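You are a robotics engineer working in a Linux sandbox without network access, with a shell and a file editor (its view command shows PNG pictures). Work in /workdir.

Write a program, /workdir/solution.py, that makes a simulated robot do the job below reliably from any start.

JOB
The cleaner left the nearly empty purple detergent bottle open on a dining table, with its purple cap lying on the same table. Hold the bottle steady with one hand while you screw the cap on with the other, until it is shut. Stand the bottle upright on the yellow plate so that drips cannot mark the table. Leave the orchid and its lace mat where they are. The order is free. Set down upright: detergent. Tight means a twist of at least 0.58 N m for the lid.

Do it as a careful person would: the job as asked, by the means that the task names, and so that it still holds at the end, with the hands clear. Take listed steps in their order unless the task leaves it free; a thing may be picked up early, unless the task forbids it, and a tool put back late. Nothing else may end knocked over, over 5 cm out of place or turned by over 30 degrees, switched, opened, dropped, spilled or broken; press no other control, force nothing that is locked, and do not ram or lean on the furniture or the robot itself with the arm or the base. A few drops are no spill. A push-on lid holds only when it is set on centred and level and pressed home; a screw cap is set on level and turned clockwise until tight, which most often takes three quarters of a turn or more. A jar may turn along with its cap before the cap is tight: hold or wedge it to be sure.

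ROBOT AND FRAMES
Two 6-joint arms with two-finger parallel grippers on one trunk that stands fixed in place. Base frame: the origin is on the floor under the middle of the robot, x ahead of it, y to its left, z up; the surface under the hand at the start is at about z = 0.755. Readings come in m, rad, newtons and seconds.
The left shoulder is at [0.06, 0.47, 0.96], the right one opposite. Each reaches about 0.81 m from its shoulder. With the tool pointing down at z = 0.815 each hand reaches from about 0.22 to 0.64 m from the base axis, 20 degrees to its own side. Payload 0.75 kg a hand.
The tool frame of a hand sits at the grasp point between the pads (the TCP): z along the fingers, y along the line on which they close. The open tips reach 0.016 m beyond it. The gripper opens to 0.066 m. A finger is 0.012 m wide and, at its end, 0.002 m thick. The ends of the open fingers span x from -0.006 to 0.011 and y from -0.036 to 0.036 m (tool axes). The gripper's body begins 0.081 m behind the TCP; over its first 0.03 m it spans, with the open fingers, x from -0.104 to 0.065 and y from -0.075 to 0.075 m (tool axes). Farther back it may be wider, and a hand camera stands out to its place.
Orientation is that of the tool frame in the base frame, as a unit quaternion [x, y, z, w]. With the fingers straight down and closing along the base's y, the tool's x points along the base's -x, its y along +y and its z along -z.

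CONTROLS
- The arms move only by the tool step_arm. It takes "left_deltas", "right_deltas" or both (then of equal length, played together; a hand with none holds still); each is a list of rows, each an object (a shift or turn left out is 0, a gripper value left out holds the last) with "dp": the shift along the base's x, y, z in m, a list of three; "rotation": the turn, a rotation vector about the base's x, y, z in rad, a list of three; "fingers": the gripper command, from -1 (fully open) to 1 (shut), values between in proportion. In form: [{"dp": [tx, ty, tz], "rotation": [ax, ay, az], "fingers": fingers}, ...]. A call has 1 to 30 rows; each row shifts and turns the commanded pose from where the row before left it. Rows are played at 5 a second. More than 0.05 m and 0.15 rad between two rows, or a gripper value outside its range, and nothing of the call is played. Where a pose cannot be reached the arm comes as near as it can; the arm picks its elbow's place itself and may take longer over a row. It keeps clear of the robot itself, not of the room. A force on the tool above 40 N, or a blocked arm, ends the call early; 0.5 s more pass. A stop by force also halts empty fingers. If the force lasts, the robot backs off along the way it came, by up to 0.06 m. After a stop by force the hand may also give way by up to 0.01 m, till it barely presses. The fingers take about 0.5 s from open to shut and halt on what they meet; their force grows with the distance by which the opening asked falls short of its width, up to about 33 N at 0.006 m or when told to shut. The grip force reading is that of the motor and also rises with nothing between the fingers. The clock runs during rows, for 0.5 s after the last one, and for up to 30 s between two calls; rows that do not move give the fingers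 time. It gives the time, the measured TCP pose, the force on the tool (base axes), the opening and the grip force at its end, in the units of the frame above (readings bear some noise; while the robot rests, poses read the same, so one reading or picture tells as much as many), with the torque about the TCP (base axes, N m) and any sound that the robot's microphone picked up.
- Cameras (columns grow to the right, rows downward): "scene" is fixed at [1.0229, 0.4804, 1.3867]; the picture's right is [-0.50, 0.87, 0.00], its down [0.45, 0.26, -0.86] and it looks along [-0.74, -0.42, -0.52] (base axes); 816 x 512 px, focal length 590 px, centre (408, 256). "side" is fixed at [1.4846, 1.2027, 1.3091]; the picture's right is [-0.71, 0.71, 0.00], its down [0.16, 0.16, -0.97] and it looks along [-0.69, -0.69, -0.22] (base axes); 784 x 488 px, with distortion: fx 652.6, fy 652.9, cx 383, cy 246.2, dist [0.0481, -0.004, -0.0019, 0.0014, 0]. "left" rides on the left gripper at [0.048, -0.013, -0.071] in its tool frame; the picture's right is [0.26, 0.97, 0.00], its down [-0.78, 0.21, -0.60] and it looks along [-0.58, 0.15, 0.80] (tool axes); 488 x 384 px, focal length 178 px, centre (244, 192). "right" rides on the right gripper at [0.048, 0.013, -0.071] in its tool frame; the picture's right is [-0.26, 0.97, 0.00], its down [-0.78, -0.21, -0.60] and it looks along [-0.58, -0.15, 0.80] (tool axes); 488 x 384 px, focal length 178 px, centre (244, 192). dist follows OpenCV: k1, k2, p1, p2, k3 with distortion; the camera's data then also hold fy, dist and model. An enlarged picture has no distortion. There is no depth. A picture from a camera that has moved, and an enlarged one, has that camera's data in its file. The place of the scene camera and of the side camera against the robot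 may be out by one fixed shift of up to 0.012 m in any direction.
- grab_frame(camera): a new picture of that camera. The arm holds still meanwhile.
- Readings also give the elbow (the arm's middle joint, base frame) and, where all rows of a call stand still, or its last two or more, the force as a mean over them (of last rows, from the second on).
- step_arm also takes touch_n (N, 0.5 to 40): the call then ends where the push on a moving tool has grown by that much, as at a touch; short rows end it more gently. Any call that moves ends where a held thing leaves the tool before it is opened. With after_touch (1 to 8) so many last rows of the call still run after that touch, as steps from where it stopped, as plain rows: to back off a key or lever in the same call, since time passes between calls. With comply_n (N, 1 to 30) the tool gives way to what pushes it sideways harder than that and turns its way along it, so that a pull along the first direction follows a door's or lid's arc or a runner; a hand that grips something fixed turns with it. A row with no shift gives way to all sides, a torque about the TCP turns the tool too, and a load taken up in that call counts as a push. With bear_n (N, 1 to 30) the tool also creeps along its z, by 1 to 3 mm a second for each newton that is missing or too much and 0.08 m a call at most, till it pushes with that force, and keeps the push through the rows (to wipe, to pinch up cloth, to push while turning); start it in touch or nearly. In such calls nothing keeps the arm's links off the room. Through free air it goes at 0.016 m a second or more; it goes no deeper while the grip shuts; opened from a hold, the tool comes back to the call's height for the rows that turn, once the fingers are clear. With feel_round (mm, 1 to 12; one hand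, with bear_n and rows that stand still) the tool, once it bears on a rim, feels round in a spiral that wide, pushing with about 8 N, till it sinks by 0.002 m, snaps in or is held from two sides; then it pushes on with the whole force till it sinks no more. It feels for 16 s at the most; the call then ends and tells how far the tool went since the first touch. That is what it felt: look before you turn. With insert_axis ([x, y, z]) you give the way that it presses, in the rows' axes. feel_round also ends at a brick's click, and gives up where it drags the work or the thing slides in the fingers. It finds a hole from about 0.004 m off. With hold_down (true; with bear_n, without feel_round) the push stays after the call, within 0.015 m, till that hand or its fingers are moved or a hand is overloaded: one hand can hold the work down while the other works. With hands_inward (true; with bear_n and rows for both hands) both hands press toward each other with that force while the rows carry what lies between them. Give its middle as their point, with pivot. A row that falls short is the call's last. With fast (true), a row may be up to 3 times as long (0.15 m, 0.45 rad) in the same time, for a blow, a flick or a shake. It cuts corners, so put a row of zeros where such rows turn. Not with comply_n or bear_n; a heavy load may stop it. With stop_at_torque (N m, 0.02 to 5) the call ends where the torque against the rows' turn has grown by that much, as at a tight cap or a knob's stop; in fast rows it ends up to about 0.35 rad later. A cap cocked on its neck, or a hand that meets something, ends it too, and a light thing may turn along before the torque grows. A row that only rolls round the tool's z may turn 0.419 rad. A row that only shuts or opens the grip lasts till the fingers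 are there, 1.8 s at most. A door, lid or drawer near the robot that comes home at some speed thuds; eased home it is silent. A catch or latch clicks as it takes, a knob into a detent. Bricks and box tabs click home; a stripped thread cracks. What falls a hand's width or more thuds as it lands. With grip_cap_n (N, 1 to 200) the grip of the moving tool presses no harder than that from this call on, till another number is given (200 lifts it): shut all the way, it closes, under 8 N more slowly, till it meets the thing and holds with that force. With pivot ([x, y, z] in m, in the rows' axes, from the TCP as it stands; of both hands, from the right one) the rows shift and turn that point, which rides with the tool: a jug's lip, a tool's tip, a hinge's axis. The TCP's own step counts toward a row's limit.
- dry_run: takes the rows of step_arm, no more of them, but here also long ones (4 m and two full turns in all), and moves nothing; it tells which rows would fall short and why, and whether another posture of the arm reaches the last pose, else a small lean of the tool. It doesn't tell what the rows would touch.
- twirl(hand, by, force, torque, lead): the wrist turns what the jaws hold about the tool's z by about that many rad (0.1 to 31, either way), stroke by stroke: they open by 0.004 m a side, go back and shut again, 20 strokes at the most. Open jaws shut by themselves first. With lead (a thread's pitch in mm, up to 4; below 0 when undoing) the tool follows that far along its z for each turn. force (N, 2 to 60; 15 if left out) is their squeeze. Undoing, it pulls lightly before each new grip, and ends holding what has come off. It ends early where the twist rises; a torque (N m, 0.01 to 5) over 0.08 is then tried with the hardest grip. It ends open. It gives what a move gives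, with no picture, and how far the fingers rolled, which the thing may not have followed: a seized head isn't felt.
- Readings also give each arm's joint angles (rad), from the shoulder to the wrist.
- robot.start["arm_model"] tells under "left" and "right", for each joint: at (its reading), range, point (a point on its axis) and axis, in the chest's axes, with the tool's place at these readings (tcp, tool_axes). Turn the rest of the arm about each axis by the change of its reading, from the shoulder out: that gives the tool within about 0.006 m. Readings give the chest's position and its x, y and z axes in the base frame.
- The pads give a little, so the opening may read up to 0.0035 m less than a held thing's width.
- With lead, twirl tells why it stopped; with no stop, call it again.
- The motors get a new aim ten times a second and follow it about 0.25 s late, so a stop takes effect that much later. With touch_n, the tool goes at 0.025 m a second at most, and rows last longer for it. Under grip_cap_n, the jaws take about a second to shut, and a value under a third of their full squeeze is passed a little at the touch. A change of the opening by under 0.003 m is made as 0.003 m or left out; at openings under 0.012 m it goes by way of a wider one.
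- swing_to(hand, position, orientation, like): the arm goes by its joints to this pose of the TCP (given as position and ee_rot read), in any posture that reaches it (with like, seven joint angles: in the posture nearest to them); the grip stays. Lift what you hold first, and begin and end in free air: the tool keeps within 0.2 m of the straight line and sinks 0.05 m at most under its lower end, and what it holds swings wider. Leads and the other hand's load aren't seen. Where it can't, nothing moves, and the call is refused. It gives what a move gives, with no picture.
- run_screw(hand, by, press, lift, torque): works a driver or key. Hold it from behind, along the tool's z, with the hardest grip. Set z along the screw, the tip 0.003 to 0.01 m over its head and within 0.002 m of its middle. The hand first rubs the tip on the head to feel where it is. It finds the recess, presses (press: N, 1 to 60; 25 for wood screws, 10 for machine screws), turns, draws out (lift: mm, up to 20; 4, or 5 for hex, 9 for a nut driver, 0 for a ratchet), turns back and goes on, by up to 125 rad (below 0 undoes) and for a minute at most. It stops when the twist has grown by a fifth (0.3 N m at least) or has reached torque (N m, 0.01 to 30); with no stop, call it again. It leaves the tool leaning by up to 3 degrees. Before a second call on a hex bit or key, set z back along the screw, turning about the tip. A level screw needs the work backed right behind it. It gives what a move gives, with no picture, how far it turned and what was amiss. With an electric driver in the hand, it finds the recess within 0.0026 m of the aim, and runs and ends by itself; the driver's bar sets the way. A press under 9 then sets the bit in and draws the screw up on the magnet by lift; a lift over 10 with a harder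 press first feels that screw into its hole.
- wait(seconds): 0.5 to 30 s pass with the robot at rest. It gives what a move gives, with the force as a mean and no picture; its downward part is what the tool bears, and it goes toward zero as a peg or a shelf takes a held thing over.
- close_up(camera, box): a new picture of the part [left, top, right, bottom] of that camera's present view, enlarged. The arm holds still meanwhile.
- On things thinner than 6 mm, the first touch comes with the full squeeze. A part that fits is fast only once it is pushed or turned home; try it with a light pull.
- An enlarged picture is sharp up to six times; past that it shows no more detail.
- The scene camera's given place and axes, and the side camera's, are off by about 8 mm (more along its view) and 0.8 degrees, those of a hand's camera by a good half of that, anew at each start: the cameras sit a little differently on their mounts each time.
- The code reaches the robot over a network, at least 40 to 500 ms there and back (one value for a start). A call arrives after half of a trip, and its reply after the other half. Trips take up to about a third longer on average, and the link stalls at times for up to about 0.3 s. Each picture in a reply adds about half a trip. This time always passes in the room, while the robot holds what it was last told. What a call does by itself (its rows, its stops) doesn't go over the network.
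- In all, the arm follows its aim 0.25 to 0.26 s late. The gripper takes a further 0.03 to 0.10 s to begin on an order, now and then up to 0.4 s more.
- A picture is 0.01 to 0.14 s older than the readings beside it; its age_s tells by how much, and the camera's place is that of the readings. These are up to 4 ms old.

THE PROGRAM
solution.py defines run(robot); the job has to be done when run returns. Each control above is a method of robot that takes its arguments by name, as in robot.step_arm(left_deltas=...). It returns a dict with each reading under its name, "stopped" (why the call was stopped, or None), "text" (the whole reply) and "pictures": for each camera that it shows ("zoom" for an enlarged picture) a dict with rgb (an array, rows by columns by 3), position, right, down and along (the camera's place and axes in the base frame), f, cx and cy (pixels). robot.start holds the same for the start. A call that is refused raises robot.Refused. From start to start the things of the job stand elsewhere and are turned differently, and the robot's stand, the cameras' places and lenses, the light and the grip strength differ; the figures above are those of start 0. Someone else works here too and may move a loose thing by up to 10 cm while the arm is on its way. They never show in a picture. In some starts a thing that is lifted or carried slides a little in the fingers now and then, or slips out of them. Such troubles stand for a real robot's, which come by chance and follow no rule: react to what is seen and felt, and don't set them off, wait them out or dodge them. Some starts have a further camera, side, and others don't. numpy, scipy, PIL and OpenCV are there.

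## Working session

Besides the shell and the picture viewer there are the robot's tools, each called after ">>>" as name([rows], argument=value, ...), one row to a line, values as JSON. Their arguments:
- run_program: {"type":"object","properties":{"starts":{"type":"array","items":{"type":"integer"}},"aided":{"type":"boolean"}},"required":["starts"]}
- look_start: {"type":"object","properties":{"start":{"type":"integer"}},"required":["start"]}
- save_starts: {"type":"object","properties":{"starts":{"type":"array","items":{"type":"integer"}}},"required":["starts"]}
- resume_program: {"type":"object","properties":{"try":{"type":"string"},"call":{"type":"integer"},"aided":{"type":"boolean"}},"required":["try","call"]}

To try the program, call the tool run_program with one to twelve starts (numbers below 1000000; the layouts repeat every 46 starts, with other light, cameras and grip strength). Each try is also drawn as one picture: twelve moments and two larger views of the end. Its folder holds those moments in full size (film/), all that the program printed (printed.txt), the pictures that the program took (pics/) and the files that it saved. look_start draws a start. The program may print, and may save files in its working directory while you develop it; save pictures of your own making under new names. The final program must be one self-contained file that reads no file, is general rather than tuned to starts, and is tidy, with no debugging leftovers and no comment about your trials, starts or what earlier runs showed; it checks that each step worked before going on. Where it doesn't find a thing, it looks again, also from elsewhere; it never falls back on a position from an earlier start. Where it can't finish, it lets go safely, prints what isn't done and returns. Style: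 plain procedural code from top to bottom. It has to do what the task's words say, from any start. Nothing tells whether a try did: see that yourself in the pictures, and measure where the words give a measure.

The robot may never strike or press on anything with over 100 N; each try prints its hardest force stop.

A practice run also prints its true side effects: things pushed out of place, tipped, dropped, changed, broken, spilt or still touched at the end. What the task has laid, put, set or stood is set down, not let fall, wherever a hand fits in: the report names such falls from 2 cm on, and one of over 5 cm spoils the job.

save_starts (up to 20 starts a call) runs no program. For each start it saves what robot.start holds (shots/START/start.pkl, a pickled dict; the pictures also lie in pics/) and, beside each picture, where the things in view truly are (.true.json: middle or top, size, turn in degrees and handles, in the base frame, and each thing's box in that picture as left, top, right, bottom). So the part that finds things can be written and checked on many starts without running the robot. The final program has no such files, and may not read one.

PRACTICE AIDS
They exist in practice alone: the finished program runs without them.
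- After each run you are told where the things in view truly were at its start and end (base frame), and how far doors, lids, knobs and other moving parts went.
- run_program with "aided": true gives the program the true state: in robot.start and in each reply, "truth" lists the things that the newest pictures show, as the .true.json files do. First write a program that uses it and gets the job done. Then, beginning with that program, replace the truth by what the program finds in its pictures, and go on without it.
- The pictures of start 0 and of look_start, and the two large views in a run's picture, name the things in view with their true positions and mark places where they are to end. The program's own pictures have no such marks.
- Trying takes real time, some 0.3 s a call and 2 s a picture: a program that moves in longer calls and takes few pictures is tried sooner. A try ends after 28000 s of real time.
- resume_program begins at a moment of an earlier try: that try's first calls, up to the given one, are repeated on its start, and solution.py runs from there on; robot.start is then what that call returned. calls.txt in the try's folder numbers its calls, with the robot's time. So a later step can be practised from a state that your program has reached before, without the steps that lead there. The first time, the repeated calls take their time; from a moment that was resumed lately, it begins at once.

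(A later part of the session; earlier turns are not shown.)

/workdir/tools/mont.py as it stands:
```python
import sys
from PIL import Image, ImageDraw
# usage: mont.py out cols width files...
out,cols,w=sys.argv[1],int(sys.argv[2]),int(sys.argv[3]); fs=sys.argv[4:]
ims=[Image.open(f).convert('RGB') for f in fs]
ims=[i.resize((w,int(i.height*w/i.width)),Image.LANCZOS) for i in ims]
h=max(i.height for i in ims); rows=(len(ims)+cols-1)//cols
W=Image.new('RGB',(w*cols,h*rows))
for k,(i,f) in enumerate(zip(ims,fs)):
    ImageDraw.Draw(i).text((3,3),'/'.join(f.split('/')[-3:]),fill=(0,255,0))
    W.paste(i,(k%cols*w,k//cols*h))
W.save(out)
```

```bash
cd /workdir && sed -n '/STEP put_cap_on/,/STEP screw_cap/p' runs/016_start6/dev.txt | grep -E "REL|RESULT|bear|STEP|^ +(cap|bottle) " | sed -E 's/ +/ /g' | cut -c1-200 | awk '/REL/{print; getline; print; getline; print; next} /RESULT|bear|STEP/{print}' | head -80
```

```text
STEP put_cap_on
 RESULT reach_for True
 RESULT pinch True
 REL cap on neck [19.2 2.1 59.1] lean [-0.6 1.5] cap in hand [ 0.7 0.3 31.4] [-0.1 0.1] tool lean [-0.6 1.6]
 bottle [374.2 97.5 754.9] yaw -95 lean 0.2 | true [375. 102. 869.] off [-0.5 -4.3 -0.1] yaw -95.0 tilt 0 [0.755, 0.983]
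 cap [ 393.9 99.9 1042. ] yaw -38 lean 1.7 | true [ 394. 105. 1061.] off [-0.2 -4.5 1. ] yaw -155.0 tilt 2 [1.04, 1.082]
 REL cap on neck [ 4.5 -0.2 13.5] lean [-0.9 -0.3] cap in hand [ 0.5 0.3 31.5] [-0.1 -0.5] tool lean [-0.3 0.2]
 bottle [373.8 97.8 754.9] yaw -95 lean 0.2 | true [375. 102. 869.] off [-0.7 -4.1 -0.1] yaw -95.0 tilt 0 [0.755, 0.983]
 cap [379.2 97.8 996.4] yaw -37 lean 0.7 | true [ 379. 102. 1015.] off [ 0. -4.3 1.4] yaw -155.0 tilt 0 [0.995, 1.036]
 REL cap on neck [ 1.7 -0.5 8.2] lean [-0.7 0.1] cap in hand [ 0.1 0.4 31.7] [ 0.3 -0.6] tool lean [0.2 0.3]
 bottle [373.9 97.9 754.8] yaw -95 lean 0.2 | true [375. 102. 869.] off [-0.7 -4. -0.2] yaw -95.0 tilt 0 [0.755, 0.983]
 cap [376.4 97.5 991.1] yaw -38 lean 0.5 | true [ 377. 102. 1010.] off [-0.8 -4.5 1.1] yaw -155.0 tilt 0 [0.99, 1.03]
 REL cap on neck [-0.2 -1.2 7.4] lean [-0.1 0.4] cap in hand [ 0. 0.1 31.8] [ 0.4 -0.8] tool lean [0.9 0.5]
 bottle [374.1 98.2 754.8] yaw -95 lean 0.1 | true [375. 102. 869.] off [-0.7 -3.9 -0.2] yaw -95.0 tilt 0 [0.755, 0.983]
 cap [374.4 96.8 990.2] yaw -38 lean 0.4 | true [ 375. 101. 1009.] off [-0.6 -4.1 1.2] yaw -156.0 tilt 1 [0.989, 1.03]
 REL cap on neck [ 0. -0.6 7.4] lean [-0.2 0.5] cap in hand [-0.1 0.2 31.8] [ 0.5 -0.8] tool lean [0.8 0.5]
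 bottle [374.2 98.4 754.8] yaw -95 lean 0.1 | true [375. 102. 869.] off [-0.6 -3.8 -0.2] yaw -95.0 tilt 0 [0.755, 0.983]
 cap [374.6 97.4 990.2] yaw -37 lean 0.5 | true [ 375. 102. 1009.] off [-0.4 -4.5 1.2] yaw -156.0 tilt 1 [0.989, 1.03]
 REL cap on neck [0.5 0.3 7.6] lean [-0.4 0.3] cap in hand [ 0.1 0.3 31.6] [ 0.6 -0.7] tool lean [0.6 0.2]
 bottle [374.1 98.5 754.7] yaw -95 lean 0.2 | true [375. 102. 869.] off [-0.7 -3.7 -0.3] yaw -95.0 tilt 0 [0.755, 0.983]
 cap [375.1 98.4 990.3] yaw -37 lean 0.3 | true [ 375. 103. 1010.] off [-0. -4.5 0.3] yaw -155.0 tilt 1 [0.989, 1.03]
 REL cap on neck [0. 1.2 8.8] lean [-0.1 0.3] cap in hand [ 0. 0.4 31.9] [ 0.5 -0.7] tool lean [0.9 0.2]
 bottle [374.2 98.6 754.7] yaw -95 lean 0.1 | true [375. 102. 869.] off [-0.7 -3.7 -0.3] yaw -95.0 tilt 0 [0.755, 0.983]
 cap [374.5 99.2 991.5] yaw -37 lean 0.2 | true [ 375. 104. 1011.] off [-0.5 -4.7 0.5] yaw -155.0 tilt 1 [0.99, 1.031]
 REL cap on neck [ 0.5 1.5 10.2] lean [-0.1 0. ] cap in hand [-0.1 0.1 32.1] [ 0.3 -0.6] tool lean [0.6 0.1]
 bottle [374.1 98.5 754.7] yaw -95 lean 0.1 | true [375. 102. 869.] off [-0.8 -3.7 -0.4] yaw -95.0 tilt 0 [0.755, 0.983]
 cap [374.8 99.6 992.8] yaw -37 lean 0.1 | true [ 375. 104. 1012.] off [-0.2 -4.4 0.8] yaw -155.0 tilt 1 [0.992, 1.033]
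 REL cap on neck [ 0.7 -0.1 7.4] lean [-0.1 -0. ] cap in hand [-0.5 0.4 31.9] [ 0.4 -0.7] tool lean [ 0.8 -0. ]
 bottle [374.1 98.4 754.7] yaw -95 lean 0.1 | true [375. 102. 869.] off [-0.7 -3.8 -0.3] yaw -95.0 tilt 0 [0.755, 0.983]
 cap [375.1 97.9 990.2] yaw -37 lean 0.1 | true [ 376. 102. 1009.] off [-0.9 -4.1 1.2] yaw -155.0 tilt 1 [0.989, 1.03]
 REL cap on neck [ 1.7 -1.4 5.8] lean [-0.2 0. ] cap in hand [-0.1 0.3 32.4] [ 0.2 -0.7] tool lean [0.6 0.2]
 bottle [373.8 98.3 754.8] yaw -96 lean 0.2 | true [375. 102. 869.] off [-0.9 -3.8 -0.3] yaw -95.0 tilt 0 [0.755, 0.983]
 cap [376.1 96.7 988.5] yaw -38 lean 0.1 | true [ 376. 101. 1008.] off [ 0.1 -4.4 0.5] yaw -155.0 tilt 1 [0.987, 1.028]
 RESULT line_up False
 REL cap on neck [16.5 -3.1 40.4] lean [ 1. -0.2] cap in hand [-0.1 0.6 31.7] [-0.3 -0.2] tool lean [0.9 0.3]
 bottle [374.4 97.9 754.8] yaw -95 lean 0.1 | true [375. 102. 869.] off [-0.6 -4. -0.2] yaw -95.0 tilt 0 [0.755, 0.983]
 cap [ 391. 95. 1023.3] yaw -38 lean 1.0 | true [ 391. 100. 1042.] off [ 0.3 -5. 1.2] yaw -156.0 tilt 1 [1.021, 1.062]
 REL cap on neck [13.2 -2.3 13.6] lean [ 0.8 -1.3] cap in hand [ 0.1 0.8 32.4] [ 0. -0.8] tool lean [ 1.4 -0.8]
 bottle [374.5 98.1 754.7] yaw -95 lean 0.1 | true [375. 102. 869.] off [-0.6 -3.9 -0.3] yaw -95.0 tilt 0 [0.755, 0.983]
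 cap [387.5 95.9 996.2] yaw -37 lean 1.5 | true [ 388. 100. 1015.] off [-0.2 -4.5 1.2] yaw -155.0 tilt 2 [0.994, 1.036]
 REL cap on neck [ 1.9 0.2 10.6] lean [-0.4 0.1] cap in hand [-0.2 0.5 31.8] [ 0.4 -0.6] tool lean [0.4 0.2]
 bottle [374.1 98.2 754.7] yaw -95 lean 0.1 | true [375. 102. 869.] off [-0.7 -3.8 -0.3] yaw -95.0 tilt 0 [0.755, 0.983]
 cap [376.3 98.3 993.4] yaw -37 lean 0.3 | true [ 377. 103. 1013.] off [-0.8 -4.6 0.4] yaw -155.0 tilt 0 [0.992, 1.033]
 REL cap on neck [ 0.5 -1. 7.1] lean [-0.4 0.5] cap in hand [ 0.1 0.5 31.9] [ 0.5 -0.8] tool lean [0.6 0.5]
 bottle [374. 98.4 754.7] yaw -95 lean 0.1 | true [375. 102. 869.] off [-0.8 -3.7 -0.3] yaw -95.0 tilt 0 [0.755, 0.983]
 cap [374.9 97.1 989.8] yaw -37 lean 0.5 | true [ 375. 102. 1009.] off [-0.2 -4.7 0.8] yaw -155.0 tilt 1 [0.989, 1.029]
 REL cap on neck [ 0.5 -1. 7.3] lean [-0.4 0.5] cap in hand [-0.1 0.6 32. ] [ 0.5 -0.7] tool lean [0.6 0.5]
 bottle [374. 98.6 754.6] yaw -95 lean 0.1 | true [375. 102. 869.] off [-0.8 -3.6 -0.4] yaw -95.0 tilt 0 [0.755, 0.983]
 cap [374.8 97.2 990. ] yaw -37 lean 0.5 | true [ 375. 102. 1009.] off [-0.3 -4.7 1. ] yaw -155.0 tilt 1 [0.989, 1.03]
 REL cap on neck [-0. -0.5 7.4] lean [-0.2 0.4] cap in hand [-0.1 0.3 31.8] [ 0.7 -0.7] tool lean [0.8 0.3]
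 bottle [374.1 98.6 754.6] yaw -95 lean 0.1 | true [375. 102. 869.] off [-0.8 -3.6 -0.4] yaw -95.0 tilt 0 [0.755, 0.983]
 cap [374.3 97.7 990. ] yaw -37 lean 0.4 | true [ 375. 102. 1009.] off [-0.8 -4.2 1. ] yaw -155.0 tilt 1 [0.989, 1.03]
 REL cap on neck [-1.2 1.6 7.2] lean [ 0. -0.] cap in hand [ 0.1 0.7 31.8] [ 0.4 -0.7] tool lean [ 0.9 -0.1]
 bottle [374. 98.6 754.8] yaw -95 lean 0.2 | true [375. 102. 869.] off [-0.8 -3.6 -0.2] yaw -95.0 tilt 0 [0.755, 0.983]
 cap [373.3 99.7 990. ] yaw -37 lean 0.2 | true [ 374. 104. 1009.] off [-0.7 -4.3 1. ] yaw -155.0 tilt 1 [0.989, 1.03]
 REL cap on neck [-0.8 1.5 7.5] lean [0. 0.] cap in hand [-0. 0.8 31.9] [ 0.5 -0.7] tool lean [ 0.9 -0. ]
 bottle [374.1 98.6 754.8] yaw -95 lean 0.2 | true [375. 102. 869.] off [-0.7 -3.7 -0.2] yaw -95.0 tilt 0 [0.755, 0.983]
 cap [373.6 99.5 990.3] yaw -37 lean 0.2 | true [ 374. 104. 1010.] off [-0.4 -4.5 0.3] yaw -155.0 tilt 1 [0.989, 1.03]
 REL cap on neck [-0.1 0.8 7.4] lean [ 0. -0.] cap in hand [-0. 0.5 32.3] [ 0.5 -0.7] tool lean [ 0.9 -0. ]
 bottle [374.2 98.6 754.7] yaw -95 lean 0.1 | true [375. 102. 869.] off [-0.7 -3.6 -0.3] yaw -95.0 tilt 0 [0.755, 0.983]
 cap [374.3 98.9 990.1] yaw -37 lean 0.1 | true [ 375. 103. 1009.] off [-0.7 -4.1 1.1] yaw -155.0 tilt 1 [0.989, 1.03]
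 REL cap on neck [ 1.2 -0.5 5.7] lean [-0.2 0.1] cap in hand [-0.4 0.5 32.2] [ 0.5 -0.7] tool lean [0.7 0. ]
 bottle [373.8 98.6 754.6] yaw -96 lean 0.2 | true [375. 102. 869.] off [-0.9 -3.6 -0.4] yaw -95.0 tilt 0 [0.755, 0.983]
 cap [375.5 97.7 988.4] yaw -37 lean 0.1 | true [ 376. 102. 1008.] off [-0.6 -4.3 0.4] yaw -155.0 tilt 1 [0.987, 1.028]
 RESULT line_up True
 #205 step_arm left 15 [0 0 0] {'bear_n': 5} t 174.7 p [ 380.5 100.2 1014.3] F [-8. 9.3 0.9] M [-0.1, -0.11, 0.01] w 0.0557 32.9 
 #206 step_arm left 15 [0 0 0] {'bear_n': 8, 'feel_round': 3} t 185.2 p [ 383.4 97.8 1005.7] F [ 12.6 -14.2 11. ] M [0.38, 0.33, 0.0] w 0.0555 32.7 STOP stopped in row 15 (left hand): it sank and bear
 REL cap on neck [ 3.8 -2.7 -7.3] lean [-2.1 -0.6] cap in hand [ 2.6 0.7 33. ] [ 0.3 -3.9] tool lean [1.1 1.6]
 bottle [374.3 98.6 754.6] yaw -95 lean 0.1 | true [375. 102. 869.] off [-0.6 -3.6 -0.4] yaw -95.0 tilt 0 [0.755, 0.983]
 cap [378.2 95.7 975.3] yaw -37 lean 2.2 | true [380. 98. 995.] off [-2.6 -2.6 0.2] yaw -153.0 tilt 18 [0.964, 1.026]
 #210 step_arm left 15 [0 0 0] {'bear_n': 5} t 189.3 p [ 383.3 97.9 1005.8] F [ 2.9 -4.6 8.6] M [0.27, 0.25, 0.0] w 0.0555 32.9 
 #211 step_arm left 15 [0 0 0] {'bear_n': 8, 'feel_round': 3} t 206.5 p [ 382.9 98.1 1005.3] F [ 4.9 -5.4 23.6] M [0.12, 0.64, -0.19] w 0.0555 32.4 
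 REL cap on neck [ 3.6 -2.5 -8.5] lean [-4. -0.6] cap in hand [ 4.3 0.9 33. ] [-1.1 -5.1] tool lean [-0.6 3.5]
 bottle [373.4 98.3 754.6] yaw -95 lean 0.2 | true [375. 102. 869.] off [-1.3 -3.7 -0.4] yaw -95.0 tilt 0 [0.755, 0.983]
 cap [377.6 95.9 974.1] yaw -37 lean 3.9 | true [380. 98. 995.] off [-3.8 -2.3 -0.9] yaw -153.0 tilt 18 [0.964, 1.026]
 #215 step_arm left 15 [0 0 0] {'bear_n': 5} t 210.7 p [ 383. 98.1 1005.3] F [-10.8 11.7 1.4] M [-0.68, -0.33, 0.01] w 0.0555 32.3 
 #216 step_arm left 15 [0 0 0] {'bear_n': 8, 'feel_round': 3} t 227.9 p [ 382.7 98.3 1005. ] F [-11.2 12.8 3.7] M [-0.44, -0.33, 0.16] w 0.0555 33.3 
 REL cap on neck [ 3.2 -2. -8.4] lean [-2.5 -2.1] cap in hand [ 4.9 0.9 32.3] [-3.2 -4.9] tool lean [-0.5 3.4]
 bottle [372.9 98.7 754.7] yaw -95 lean 0.2 | true [374. 103. 869.] off [-0.7 -4.3 -0.3] yaw -95.0 tilt 0 [0.755, 0.983]
 cap [376.9 96.6 974.3] yaw -38 lean 3.2 | true [380. 98. 995.] off [-3.9 -2.2 -0.7] yaw -154.0 tilt 18 [0.964, 1.026]
```

```bash
cd /workdir && for s in 0 1 3 4 5 6; do echo "=== $s"; sed -n '/STEP put_cap_on/,/STEP screw_cap/p' runs/016_start$s/dev.txt | grep -E "REL|RESULT (line|seat)|step_arm" | sed -E 's/ +/ /g; s/cap in hand.*//; s/ M \[.*w 0.0[0-9]* [0-9.]*//; s/step_arm left//; s/stopped in row//' | cut -c1-260 | grep -B5 -A4 "line_up True" | head -22; done
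```

```text
=== 0
 REL cap on neck [ 6.6 -0.3 9.4] lean [ 0.6 -0.8] 
 #150  3 [-6. 0.6 -3.3] t 170.8 p [ 373.4 100.3 1018.7] F [ 17. -18.9 6.2] 
 REL cap on neck [-0.6 0.4 7.5] lean [-0.2 -0.3] 
 #154  2 [ 1.1 -0.3 -2.6] t 173.1 p [ 372. 100. 1015.7] F [ 15.2 -19.5 5.8] 
 REL cap on neck [-1.6 -0.5 4.5] lean [-0.3 0.1] 
 RESULT line_up True
 #158  15 [0 0 0] {'bear_n': 5} t 177.9 p [ 371.8 100.6 1011.8] F [ 10. -13.5 9.9] 
 #159  15 [0 0 0] {'bear_n': 8, 'feel_round': 3} t 187.6 p [378.3 98.9 978.9] F [ 3.5 -3.9 3.4] STOP  15 (left hand): it sank and bears again, or is held from two sides; the commanded pose is now the measured one
 REL cap on neck [ 1.1 -0.2 -35.1] lean [-0.6 -1.1] 
 RESULT seat True
=== 1
 REL cap on neck [ 5.1 -0.3 9.2] lean [ 0.8 -1. ] 
 #122  3 [-4.6 0.8 -3.2] t 140.4 p [ 383.4 133.4 1020.2] F [ 19.1 -17.7 6.6] 
 REL cap on neck [-0. -0.7 6.1] lean [ 0.5 -0.2] 
 #126  2 [-0.2 0.8 -2.1] t 142.2 p [ 383.4 134. 1018.3] F [ 18.1 -18. 7. ] 
 REL cap on neck [0.3 0.1 4.6] lean [0.3 0.2] 
 RESULT line_up True
 #130  15 [0 0 0] {'bear_n': 5} t 146.6 p [382.2 133.7 981.3] F [ 13.7 -12.6 11.1] 
 REL cap on neck [ -1.4 -1. -32.8] lean [0.4 0.1] 
 RESULT seat True
=== 3
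 REL cap on neck [2.3 0.9 9.7] lean [ 0.2 -0.3] 
 #144  2 [-1.4 -1. -3.4] t 209.6 p [ 362.3 109.8 1020.5] F [ 15.7 -16.3 5.4] 
 REL cap on neck [0.4 0.7 6.2] lean [0.2 0. ] 
 #148  2 [-0.4 -0.7 -2.2] t 212.6 p [ 361.8 108.9 1019.1] F [ 15. -16.6 6. ] 
 REL cap on neck [-0. -0.2 4.9] lean [-0.4 0.2] 
 RESULT line_up True
 #152  15 [0 0 0] {'bear_n': 5} t 218.2 p [ 361.5 108.9 1015.8] F [ 8.5 -10.8 10.9] 
 #153  15 [0 0 0] {'bear_n': 8, 'feel_round': 3} t 227.7 p [360.9 110.2 981.8] F [ 4.6 -5.5 5.3] STOP  15 (left hand): it sank and bears again, or is held from two sides; the commanded pose is now the measured one
 REL cap on neck [ 0.2 0.3 -33.2] lean [-0.1 -0.7] 
 RESULT seat True
=== 4
 REL cap on neck [ 1.7 -0.6 10.8] lean [-0.4 0.3] 
 #186  2 [-0.1 0.3 -3.8] t 189.6 p [ 407.4 137.8 1025.5] F [ 1.9 -2.9 7.2] 
 REL cap on neck [1.5 0.1 6.3] lean [ 0.1 -0.2] 
 #190  2 [-1.5 0. -2.2] t 191.5 p [ 407.4 138. 1021.5] F [ 4.3 -2.9 6.6] 
 REL cap on neck [1.4 0.3 2.1] lean [ 0.3 -0.5] 
 RESULT line_up True
 #194  15 [0 0 0] {'bear_n': 5} t 195.9 p [ 407.7 136.3 1005.7] F [ 12.8 -11.3 15.5] 
 REL cap on neck [ 0.5 0.4 -14.3] lean [ 1.8 -4.1] 
 #198  15 [0 0 0] {'bear_n': 5} t 200.3 p [407. 136.8 999.8] F [ 5.5 -4.7 7.7] 
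 #199  15 [0 0 0] {'bear_n': 8, 'feel_round': 3} t 203.5 p [405.7 137.4 985.7] F [-4. 4.1 -1.9] STOP  13 (left hand): it sank and bears again, or is held from two sides; the commanded pose is now the measured one
=== 5
 REL cap on neck [13.1 -1.1 11. ] lean [ 1.2 -1.2] 
 #195  4 [-12.4 1.9 -3.9] t 251.4 p [ 445.1 157.6 1021.3] F [ 20.7 -16.4 7.5] 
 REL cap on neck [ 0.7 -0.1 7.8] lean [0.3 0. ] 
 #199  2 [-0.4 0.2 -2.7] t 254.1 p [ 444.7 157.7 1019.3] F [ 20.7 -15.6 6.5] 
 REL cap on neck [ 0.6 -0.2 5.5] lean [-0.3 0.6] 
 RESULT line_up True
 #203  15 [0 0 0] {'bear_n': 5} t 259.5 p [444.6 157.7 981.5] F [ 14. -12.5 9.7] 
 REL cap on neck [ 1.5 -0.9 -34.3] lean [0.1 0.8] 
 RESULT seat True
=== 6
 REL cap on neck [-0.8 1.5 7.5] lean [0. 0.] 
 #197  2 [ 1.2 -1.6 -2.6] t 168.9 p [ 377.5 102.9 1020.8] F [-12.9 14.6 -4.4] 
 REL cap on neck [-0.1 0.8 7.4] lean [ 0. -0.] 
 #201  2 [ 0.4 -0.8 -2.6] t 170.5 p [ 378.7 101.8 1019.1] F [-12.1 14. -5.9] 
 REL cap on neck [ 1.2 -0.5 5.7] lean [-0.2 0.1] 
 RESULT line_up True
 #205  15 [0 0 0] {'bear_n': 5} t 174.7 p [ 380.5 100.2 1014.3] F [-8. 9.3 0.9] 
 #206  15 [0 0 0] {'bear_n': 8, 'feel_round': 3} t 185.2 p [ 383.4 97.8 1005.7] F [ 12.6 -14.2 11. ] STOP  15 (left hand): it sank and bears again, or is held from two sides; the commanded pose is now the measured one
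 REL cap on neck [ 3.8 -2.7 -7.3] lean [-2.1 -0.6] 
 #210  15 [0 0 0] {'bear_n': 5} t 189.3 p [ 383.3 97.9 1005.8] F [ 2.9 -4.6 8.6] 
--
 REL cap on neck [ 2.2 -0.1 8.8] lean [-0.2 -0.5] 
 #282  2 [-1.3 0.2 -3.1] t 316.0 p [ 375.9 104.3 1017.3] F [ 16.5 -18.1 5.8] 
 REL cap on neck [ 0.4 -0.4 6. ] lean [-0.3 0.2] 
 #286  2 [-0.2 0.3 -2. ] t 317.8 p [ 375.9 104.4 1016.3] F [ 14.5 -18.7 7.2] 
 REL cap on neck [ 0.5 -0.5 5.2] lean [-0.1 0.5] 
 RESULT line_up True
 #290  15 [0 0 0] {'bear_n': 5} t 322.0 p [376.3 105.8 978.4] F [ 12.3 -16. 9.8] 
 REL cap on neck [ 0.8 0.8 -33.2] lean [-0. 0.1] 
 RESULT seat True
```

```bash
cd /workdir && for s in 4 3; do echo "== $s"; grep -E "twist|step_arm left 2 \[0. 0. 0.\]" runs/016_start$s/dev.txt | grep -B1 twist | grep -v "^--" | sed -E 's/ +/ /g; s/#[0-9]+ step_arm left 2 \[0. 0. 0.\] t [0-9.]+//' | paste - - | cut -c1-220 | head -19; done; sed -n '/STEP hold_bottle/,/STEP put_cap_on/p' runs/016_start4/dev.txt | sed -E 's/ +/ /g' | cut -c1-200 | tail -14
```

```text
== 4
 twist 0.09 j7 -1.80 right [0.4153, 0.0668, 0.8771] 0.0235 cap 102.0 bottle -95.0 0	  p [405.3 137.9 979.4] F [ 4.4 -3.9 1.3] M [0.07, -0.03, 0.4] w 0.057 24.1 
 twist 0.34 j7 0.09 right [0.4127, 0.0685, 0.8774] 0.0235 cap -48.0 bottle -95.0 0	  p [405.7 138.6 979.5] F [-0.8 -0.2 0.1] M [0.19, -0.09, 0.6] w 0.057 24.4 
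 twist 0.52 j7 0.03 right [0.4104, 0.0699, 0.8776] 0.0235 cap -51.0 bottle -97.0 0	  p [406.2 139. 979.6] F [-1.6 -0.6 0.3] M [0.25, 0.0, 0.64] w 0.057 24.2 
 twist 0.57 j7 -0.03 right [0.4088, 0.071, 0.878] 0.0235 cap -54.0 bottle -100.0 1	  p [406.5 139.1 979.7] F [-2.4 3.7 0.3] M [0.22, -0.03, 0.7] w 0.057 23.7 
 twist 0.56 j7 -0.09 right [0.4075, 0.072, 0.8784] 0.0235 cap -57.0 bottle -102.0 1	  p [407.3 139.6 979.9] F [ 4.9 -4.3 2.9] M [0.52, 0.19, 0.7] w 0.057 24.1 
 twist 0.67 j7 -0.14 right [0.4061, 0.0728, 0.8786] 0.0231 cap -59.0 bottle -104.0 1	  p [407.7 139.8 980. ] F [ 1.2 -1. 0.8] M [0.25, 0.05, 0.69] w 0.0568 23.7 
 twist 0.67 j7 -0.20 right [0.4051, 0.0734, 0.8787] 0.023 cap -62.0 bottle -106.0 1	  p [407.8 140.5 980. ] F [-3.8 3.8 1.2] M [-0.06, -0.52, 0.57] w 0.0563 22.4 
 twist 0.44 j7 -0.28 right [0.405, 0.0735, 0.8788] 0.023 cap -63.0 bottle -107.0 1	  p [408.3 141. 980.3] F [-0.5 1.1 0. ] M [0.44, -0.15, 0.64] w 0.0559 22.1 
 twist 0.55 j7 -0.33 right [0.4047, 0.0737, 0.8788] 0.023 cap -64.0 bottle -108.0 1	  p [408.7 141.1 980.6] F [-8.8 7.1 -0.1] M [0.08, -0.62, 0.71] w 0.0559 21.7 
 twist 0.52 j7 -0.39 right [0.4036, 0.0743, 0.8795] 0.0228 cap -67.0 bottle -111.0 2	  p [409.3 140.9 980.8] F [ 0.8 0.6 -0.5] M [0.33, -0.24, 0.72] w 0.0559 21.8 
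 twist 0.63 j7 -0.45 right [0.4015, 0.0752, 0.8795] 0.0226 cap -70.0 bottle -114.0 2	  p [409.7 141. 980.8] F [ 6. -4.6 3.2] M [0.5, -0.23, 0.83] w 0.0559 21.0 
 twist 0.70 j7 -0.50 right [0.3996, 0.0764, 0.8801] 0.0224 cap -73.0 bottle -116.0 2	  p [410.1 141.1 981.1] F [1.2 0.4 0.1] M [0.33, -0.16, 0.76] w 0.0559 21.7 
 twist 0.64 j7 -0.57 right [0.3981, 0.0773, 0.8803] 0.0221 cap -76.0 bottle -119.0 3	  p [411. 141.4 981.4] F [ 3.5 -3.7 1.7] M [0.48, -0.57, 0.83] w 0.0559 21.8 
 twist 0.68 j7 -0.63 right [0.3965, 0.0786, 0.8808] 0.0218 cap -79.0 bottle -122.0 3	  p [411.4 141.4 981.7] F [-1. 2.2 -0.3] M [0.04, -0.6, 0.78] w 0.0559 21.5 
 twist 0.67 j7 -0.69 right [0.3958, 0.0789, 0.881] 0.0214 cap -80.0 bottle -123.0 3	  p [411.6 141.5 982. ] F [ 4.3 -2.3 -0.1] M [0.18, -0.5, 0.82] w 0.0561 22.4 
 twist 0.72 j7 -0.74 right [0.3954, 0.0791, 0.881] 0.0213 cap -82.0 bottle -125.0 4	  p [411.8 141.6 982.3] F [ 3.8 -0.4 -0.4] M [0.13, -0.51, 0.88] w 0.0563 22.4 
 twist 0.76 j7 -0.80 right [0.3948, 0.0793, 0.8812] 0.0213 cap -84.0 bottle -127.0 4	  p [412. 141.6 982.4] F [ 3.1 -1.6 -0.2] M [0.15, -0.45, 0.92] w 0.0563 22.0 
 twist 0.82 j7 -0.85 right [0.394, 0.0795, 0.881] 0.0211 cap -86.0 bottle -128.0 4	  p [412.6 141.9 982.7] F [11.8 -8.6 6. ] M [0.39, -0.45, 0.79] w 0.0564 22.4 
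 twist 0.77 j7 -0.92 right [0.3938, 0.0795, 0.8809] 0.0209 cap -87.0 bottle -129.0 4	  p [412.5 141.9 982.7] F [ 4.7 -0.1 0.3] M [-0.2, -0.71, 0.1] w 0.0564 22.5 
== 3
 twist 0.13 j7 -1.81 right [0.3514, 0.0489, 0.8725] 0.0231 cap 50.0 bottle -94.0 1	  p [362. 110.5 980.6] F [ 4.5 -6.4 3.7] M [0.54, 0.18, 0.24] w 0.0559 32.5 
 twist 0.18 j7 0.04 right [0.3501, 0.0502, 0.8731] 0.0231 cap -102.0 bottle -94.0 1	  p [362.5 111.2 980.8] F [ 0.1 0.5 -0.5] M [0.13, -0.03, 0.61] w 0.0559 32.4 
 twist 0.51 j7 -0.01 right [0.3485, 0.0511, 0.8733] 0.0231 cap -104.0 bottle -96.0 1	  p [363.8 112.1 980.7] F [-2.1 2.1 0.4] M [0.18, -0.38, 0.67] w 0.0559 31.6 
 twist 0.54 j7 -0.07 right [0.3471, 0.0521, 0.8742] 0.0231 cap -107.0 bottle -98.0 1	  p [365. 112.9 981.1] F [-1.6 1.3 0.4] M [0.31, -0.47, 0.76] w 0.0556 32.0 
 twist 0.56 j7 -0.12 right [0.3464, 0.0526, 0.8745] 0.0231 cap -109.0 bottle -99.0 2	  p [365.5 113.1 981.1] F [ 2.5 -1.1 0.4] M [0.47, -0.16, 0.72] w 0.0556 30.8 
 twist 0.67 j7 -0.17 right [0.3447, 0.0535, 0.8745] 0.0231 cap -112.0 bottle -101.0 2	  p [365.9 112.9 981.3] F [ 10.9 -10.8 8.1] M [0.78, -0.08, 0.79] w 0.0556 31.3 
 twist 0.73 j7 -0.23 right [0.3437, 0.0541, 0.8747] 0.0231 cap -115.0 bottle -103.0 2	  p [366.2 113.5 981.4] F [-7. 8.9 -3.1] M [-0.22, -0.88, 0.84] w 0.0556 31.4 
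 twist 0.68 j7 -0.30 right [0.3418, 0.055, 0.8752] 0.0231 cap -118.0 bottle -106.0 2	  p [366.7 113.5 981.6] F [-0.8 3. 0.3] M [0.13, -0.6, 0.91] w 0.0556 31.1 
 twist 0.73 j7 -0.35 right [0.3408, 0.0555, 0.8755] 0.0231 cap -121.0 bottle -108.0 2	  p [367.4 113.2 981.7] F [-4.1 6.8 -1.3] M [-0.11, -0.65, 0.95] w 0.0556 30.8 
 twist 0.77 j7 -0.41 right [0.3396, 0.0562, 0.8755] 0.0231 cap -125.0 bottle -110.0 2	  p [368. 112.9 981.9] F [-2.2 4.3 -0.2] M [0.18, -0.47, 0.97] w 0.0556 30.9 
 twist 0.81 j7 -0.47 right [0.3385, 0.0567, 0.8758] 0.0231 cap -128.0 bottle -113.0 3	  p [368.4 112.7 982. ] F [ 2.1 -0.8 -0.1] M [0.3, -0.4, 1.01] w 0.0556 31.4 
 twist 0.86 j7 -0.53 right [0.337, 0.0577, 0.8756] 0.0231 cap -131.0 bottle -115.0 3	  p [367.8 112.4 982.2] F [-0.9 4.9 0.6] M [-0.4, -0.67, -0.03] w 0.0556 31.1 
 twist -0.03 j7 -0.52 right [0.3371, 0.0574, 0.8754] 0.0231 cap -131.0 bottle -115.0 3	
 cap [524.9 298.3 759.3] yaw 0 lean 0.1 | true [521. 302. 779.] off [ 3.9 -3.7 0.3] yaw -132.0 tilt 0 [0.759, 0.799]
 plate [520.8 300.7 755.2] yaw -0 lean 0.0 | true [516. 304. 762.] off [ 4.8 -3.3 0.2] yaw -135.0 tilt 0 [0.755, 0.77]
 #133 step_arm right 3 [-0.4 4.9 0. ] t 142.1 p [411.2 34.4 885.7] F [-8.1 -9.4 5.2] M [0.29, 0.0, 0.28] w 0.066 0.2 
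 #134 step_arm right 2 [-0.3 1.3 0. ] t 143.1 p [411. 35.6 885.4] F [-8. -8.9 5.5] M [0.2, -0.02, 0.32] w 0.066 0.0 
 #135 step_arm right 8 [ 2.6 29.5 -6.5] t 145.3 p [414. 65.4 878. ] F [-10.6 -13.5 5.2] M [0.31, -0.05, 0.3] w 0.066 0.0 
 RESULT reach_for True
 #136 step_arm right 2 [0 0 0] {'grip_cap_n': 200} [1.0] t 146.7 p [414.2 65.5 877. ] F [-9.1 -9.4 6.5] M [-0.36, -0.02, -0.01] w 0.0235 24.0 
 RESULT pinch True
LOOK 22 find_things seen ['bottle', 'cap', 'plate'] sighted ['left', 'scene'] held [] s(b195:0.66 c102:0.93 p235:1.00) l(b150:0.77 c91:0.97 p179:1.00)
 err ('l', array([ 6.3, -2.3, -1.8, 3.7, -3.5, -2.3])) ('r', array([ 2.8, -0.5, 0.7, -0.7, -0.6, -0.3])) dev [-0.2 -2.3 -2. 0. 0.2 -0.2] [0. 0. 0. 0. 0. 0.] cpu 0.2
 bottle [410.7 131.1 755.1] yaw -96 lean 0.0 | true [407. 134. 869.] off [ 3.8 -3. 0.1] yaw -95.0 tilt 0 [0.755, 0.983]
 cap [524.8 298.2 759.4] yaw 0 lean 0.1 | true [521. 302. 779.] off [ 3.9 -3.8 0.4] yaw -132.0 tilt 0 [0.759, 0.799]
 plate [520.9 300.6 755.2] yaw -0 lean 0.1 | true [516. 304. 762.] off [ 4.8 -3.4 0.2] yaw -135.0 tilt 0 [0.755, 0.77]
STEP put_cap_on
```

```bash
cd /workdir && ls -la --time-style=full-iso runs/016_start*/dev.txt runs/016_start*/look01.jpg | awk '{print $7, $9}'; ls runs/016_start4/film; n=$(grep -n "STEP screw_cap" runs/016_start4/dev.txt | tail -1 | cut -d: -f1); tail -n +$n runs/016_start4/dev.txt | grep -E "^LOOK" | head -4
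```

```text
21:34:35.398621645 runs/016_start0/dev.txt
21:22:23.538997530 runs/016_start0/look01.jpg
21:31:51.926614750 runs/016_start1/dev.txt
21:22:00.769414524 runs/016_start1/look01.jpg
21:36:48.298627250 runs/016_start3/dev.txt
21:22:04.171927527 runs/016_start3/look01.jpg
21:41:50.598640001 runs/016_start4/dev.txt
21:22:21.746590701 runs/016_start4/look01.jpg
21:38:30.254631551 runs/016_start5/dev.txt
21:22:04.558589976 runs/016_start5/look01.jpg
21:40:27.734636506 runs/016_start6/dev.txt
21:22:00.019261217 runs/016_start6/look01.jpg
00_0s.png
01_48s.png
02_106s.png
03_154s.png
04_196s.png
05_229s.png
06_350s.png
07_405s.png
08_463s.png
09_482s.png
10_499s.png
11_513s.png
LOOK 56 reach_for seen ['bottle', 'plate'] sighted ['left', 'scene'] held [] s(p237:1.00 b156:0.52) l(p110:1.00 b267:0.76)
LOOK 57 reach_for seen ['bottle', 'plate'] sighted ['left', 'scene'] held [] s(p237:1.00 b133:0.55) l(p110:1.00 b290:0.81)
LOOK 58 find_things seen ['plate'] sighted ['scene'] held [] s(p237:1.00 b173:0.29) l(p108:1.00 b334:0.46)
LOOK 59 find_things seen ['plate'] sighted ['left', 'scene'] held [] s(p237:1.00 b220:0.30) l(p205:0.98 b152:0.39)
```

```bash
cd /workdir && grep -A12 "#206 " runs/016_start6/dev.txt | grep -E "LOOK|ANEW" | cut -c1-220; n=$(grep -A12 "#206 " runs/016_start6/dev.txt | grep LOOK | head -1 | cut -d' ' -f2); sed -n '/#216 /,/STEP/p' runs/016_start6/dev.txt | grep -E "LOOK|ANEW|step_arm|RESULT|^ +cap" | sed -E 's/ +/ /g' | cut -c1-200 | head -40; python3 tools/mont.py /tmp/m.png 1 1500 runs/016_start6/look$n.jpg runs/016_start6/look$((n+1)).jpg
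```

```text
LOOK 60 look_closely seen ['bottle', 'cap', 'plate'] sighted ['left', 'scene'] held ['cap'] s(b147:0.60 c12:0.50 p272:1.00) l(b244:0.89 c96:0.75 p208:0.97)
LOOK 61 zoom seen ['bottle', 'cap', 'plate'] sighted ['left', 'scene'] held ['cap'] s(b318:0.97 c71:0.96 p0:0.00) l(b237:0.92 c95:0.73 p204:0.97)
 #216 step_arm left 15 [0 0 0] {'bear_n': 8, 'feel_round': 3} t 227.9 p [ 382.7 98.3 1005. ] F [-11.2 12.8 3.7] M [-0.44, -0.33, 0.16] w 0.0555 33.3 
LOOK 64 look_closely seen ['bottle', 'cap', 'plate'] sighted ['left', 'scene'] held ['cap'] s(b147:0.60 c13:0.54 p269:1.00) l(b286:0.94 c96:0.73 p179:1.00)
 cap [377.3 96.1 974.1] yaw -37 lean 3.7 | true [380. 98. 995.] off [-4. -2.1 -1. ] yaw -154.0 tilt 18 [0.964, 1.026]
LOOK 65 zoom seen ['bottle', 'cap', 'plate'] sighted ['left', 'scene'] held ['cap'] s(b319:0.98 c137:0.91 p0:0.00) l(b284:0.96 c91:0.70 p182:0.99)
 cap [376.9 96.6 974.3] yaw -38 lean 3.2 | true [380. 98. 995.] off [-3.9 -2.2 -0.7] yaw -154.0 tilt 18 [0.964, 1.026]
 #220 step_arm left 15 [0 0 0] {'bear_n': 5} t 232.1 p [ 382.9 98.2 1004.9] F [ 7. -7.8 20.5] M [0.29, 0.46, -0.06] w 0.0555 32.7 
 #221 step_arm left 15 [0 0 0] {'bear_n': 8, 'feel_round': 3} t 248.8 p [ 382.3 98.2 1004.8] F [-1.9 1.8 15.5] M [0.18, 0.48, 0.0] w 0.0557 32.7 
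LOOK 66 look_closely seen ['bottle', 'cap', 'plate'] sighted ['left', 'scene'] held ['cap'] s(b147:0.59 c13:0.69 p270:1.00) l(b285:0.94 c85:0.72 p169:0.99)
 cap [376.1 96.4 974.5] yaw -37 lean 3.1 | true [379. 98. 995.] off [-3.7 -2.3 -0.5] yaw -154.0 tilt 18 [0.964, 1.026]
LOOK 67 zoom seen ['bottle', 'cap', 'plate'] sighted ['left', 'scene'] held ['cap'] s(b318:0.98 c142:0.90 p0:0.00) l(b284:0.97 c88:0.74 p177:0.99)
 cap [376. 96.9 974.2] yaw -37 lean 3.6 | true [379. 98. 995.] off [-3.2 -2.4 -0.8] yaw -154.0 tilt 18 [0.964, 1.026]
 RESULT seat False
 #225 step_arm left 4 [-0. -0. 33.8] t 250.9 p [ 382.9 98.3 1017.8] F [-11.2 13.9 -7.8] M [-0.38, -0.2, 0.04] w 0.0557 32.2 
 #226 step_arm left 3 [-0.6 -0.1 20.8] t 252.0 p [ 385.4 97.2 1027.2] F [-3.1 2.6 -8.1] M [-0.24, -0.37, -0.05] w 0.0557 33.0 
 #227 step_arm left 2 [-3.1 0.9 11.4] t 253.0 p [ 384.4 98.1 1035.8] F [ 6.4 -6.3 -3.8] M [-0.26, -0.33, -0.06] w 0.0557 32.7 
 #228 step_arm left 30 [ 105.4 170.8 -154.6] t 259.5 p [484.6 270.9 904.1] F [ 1.6 -2.2 5.8] M [0.23, 0.36, 0.0] w 0.0557 32.9 
 #229 step_arm left 6 [ 0. 0. -59.5] t 261.3 p [484.2 270.7 844.3] F [2. 0.1 6.9] M [0.24, 0.41, -0.03] w 0.0557 33.1 
 #230 step_arm left 10 [ 1.3 -1.8 -32.4] t 263.8 p [482.7 270.5 808.6] F [-13.5 7. 4.2] M [0.12, 0.19, -0.04] w 0.0557 33.1 
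 #231 step_arm left 3 [ 2.3 -1.6 -5.5] t 265.0 p [486.7 269.1 803.9] F [-13.6 8.1 1.3] M [-0.2, -0.4, 0.08] w 0.0557 32.6 
 #232 step_arm left 8 [0 0 0] {'bear_n': 2, 'insert_axis': [0, 0, -1]} t 267.1 p [486.7 268.7 795.1] F [-5.6 4.3 5. ] M [0.13, 0.41, 0.11] w 0.0555 32.4 
 #233 step_arm left 8 [0 0 0] {'bear_n': 2, 'insert_axis': [0, 0, -1]} t 269.3 p [487.8 268.3 794.7] F [-4.2 3. 7.2] M [0.11, 0.33, 0.03] w 0.0555 32.8 
 #234 step_arm left 8 [0 0 0] {'bear_n': 2, 'insert_axis': [0, 0, -1]} t 271.4 p [488. 268.1 794.7] F [-3.2 1.9 7.4] M [0.12, 0.27, 0.04] w 0.0555 33.2 
 #235 step_arm left 8 [0 0 0] {'bear_n': 2, 'insert_axis': [0, 0, -1]} t 273.6 p [488.3 267.8 794.6] F [-3.4 2.6 7.1] M [0.08, 0.1, 0.05] w 0.0555 32.6 
 #236 step_arm left 2 [0 0 0] {'grip_cap_n': 200} [-1.0] t 274.7 p [487.7 267.9 793. ] F [-2.9 1.8 5.5] M [0.17, 0.21, -0.07] w 0.0656 0.1 
 #237 step_arm left 6 [-2.8 5.8 54.6] t 276.5 p [479.5 274.1 828.7] F [-1.4 -0.2 -8.8] M [-0.24, -0.36, 0.08] w 0.0656 0.0 
 #238 step_arm left 3 [ 5.9 0.4 18.9] t 277.6 p [485.9 276.3 847.6] F [ 4.2 -2.8 -6.5] M [0.05, -0.08, -0.02] w 0.0656 0.0 
LOOK 68 find_things seen ['bottle', 'cap', 'plate'] sighted ['left', 'scene'] held [] s(b170:0.62 c91:0.97 p249:1.00) l(b26:1.00 c195:0.92 p217:1.00)
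 cap [481.8 268. 759.4] yaw -14 lean 0.0 | true [482. 273. 779.] off [-0.2 -5. 0.4] yaw -141.0 tilt 0 [0.759, 0.799]
```

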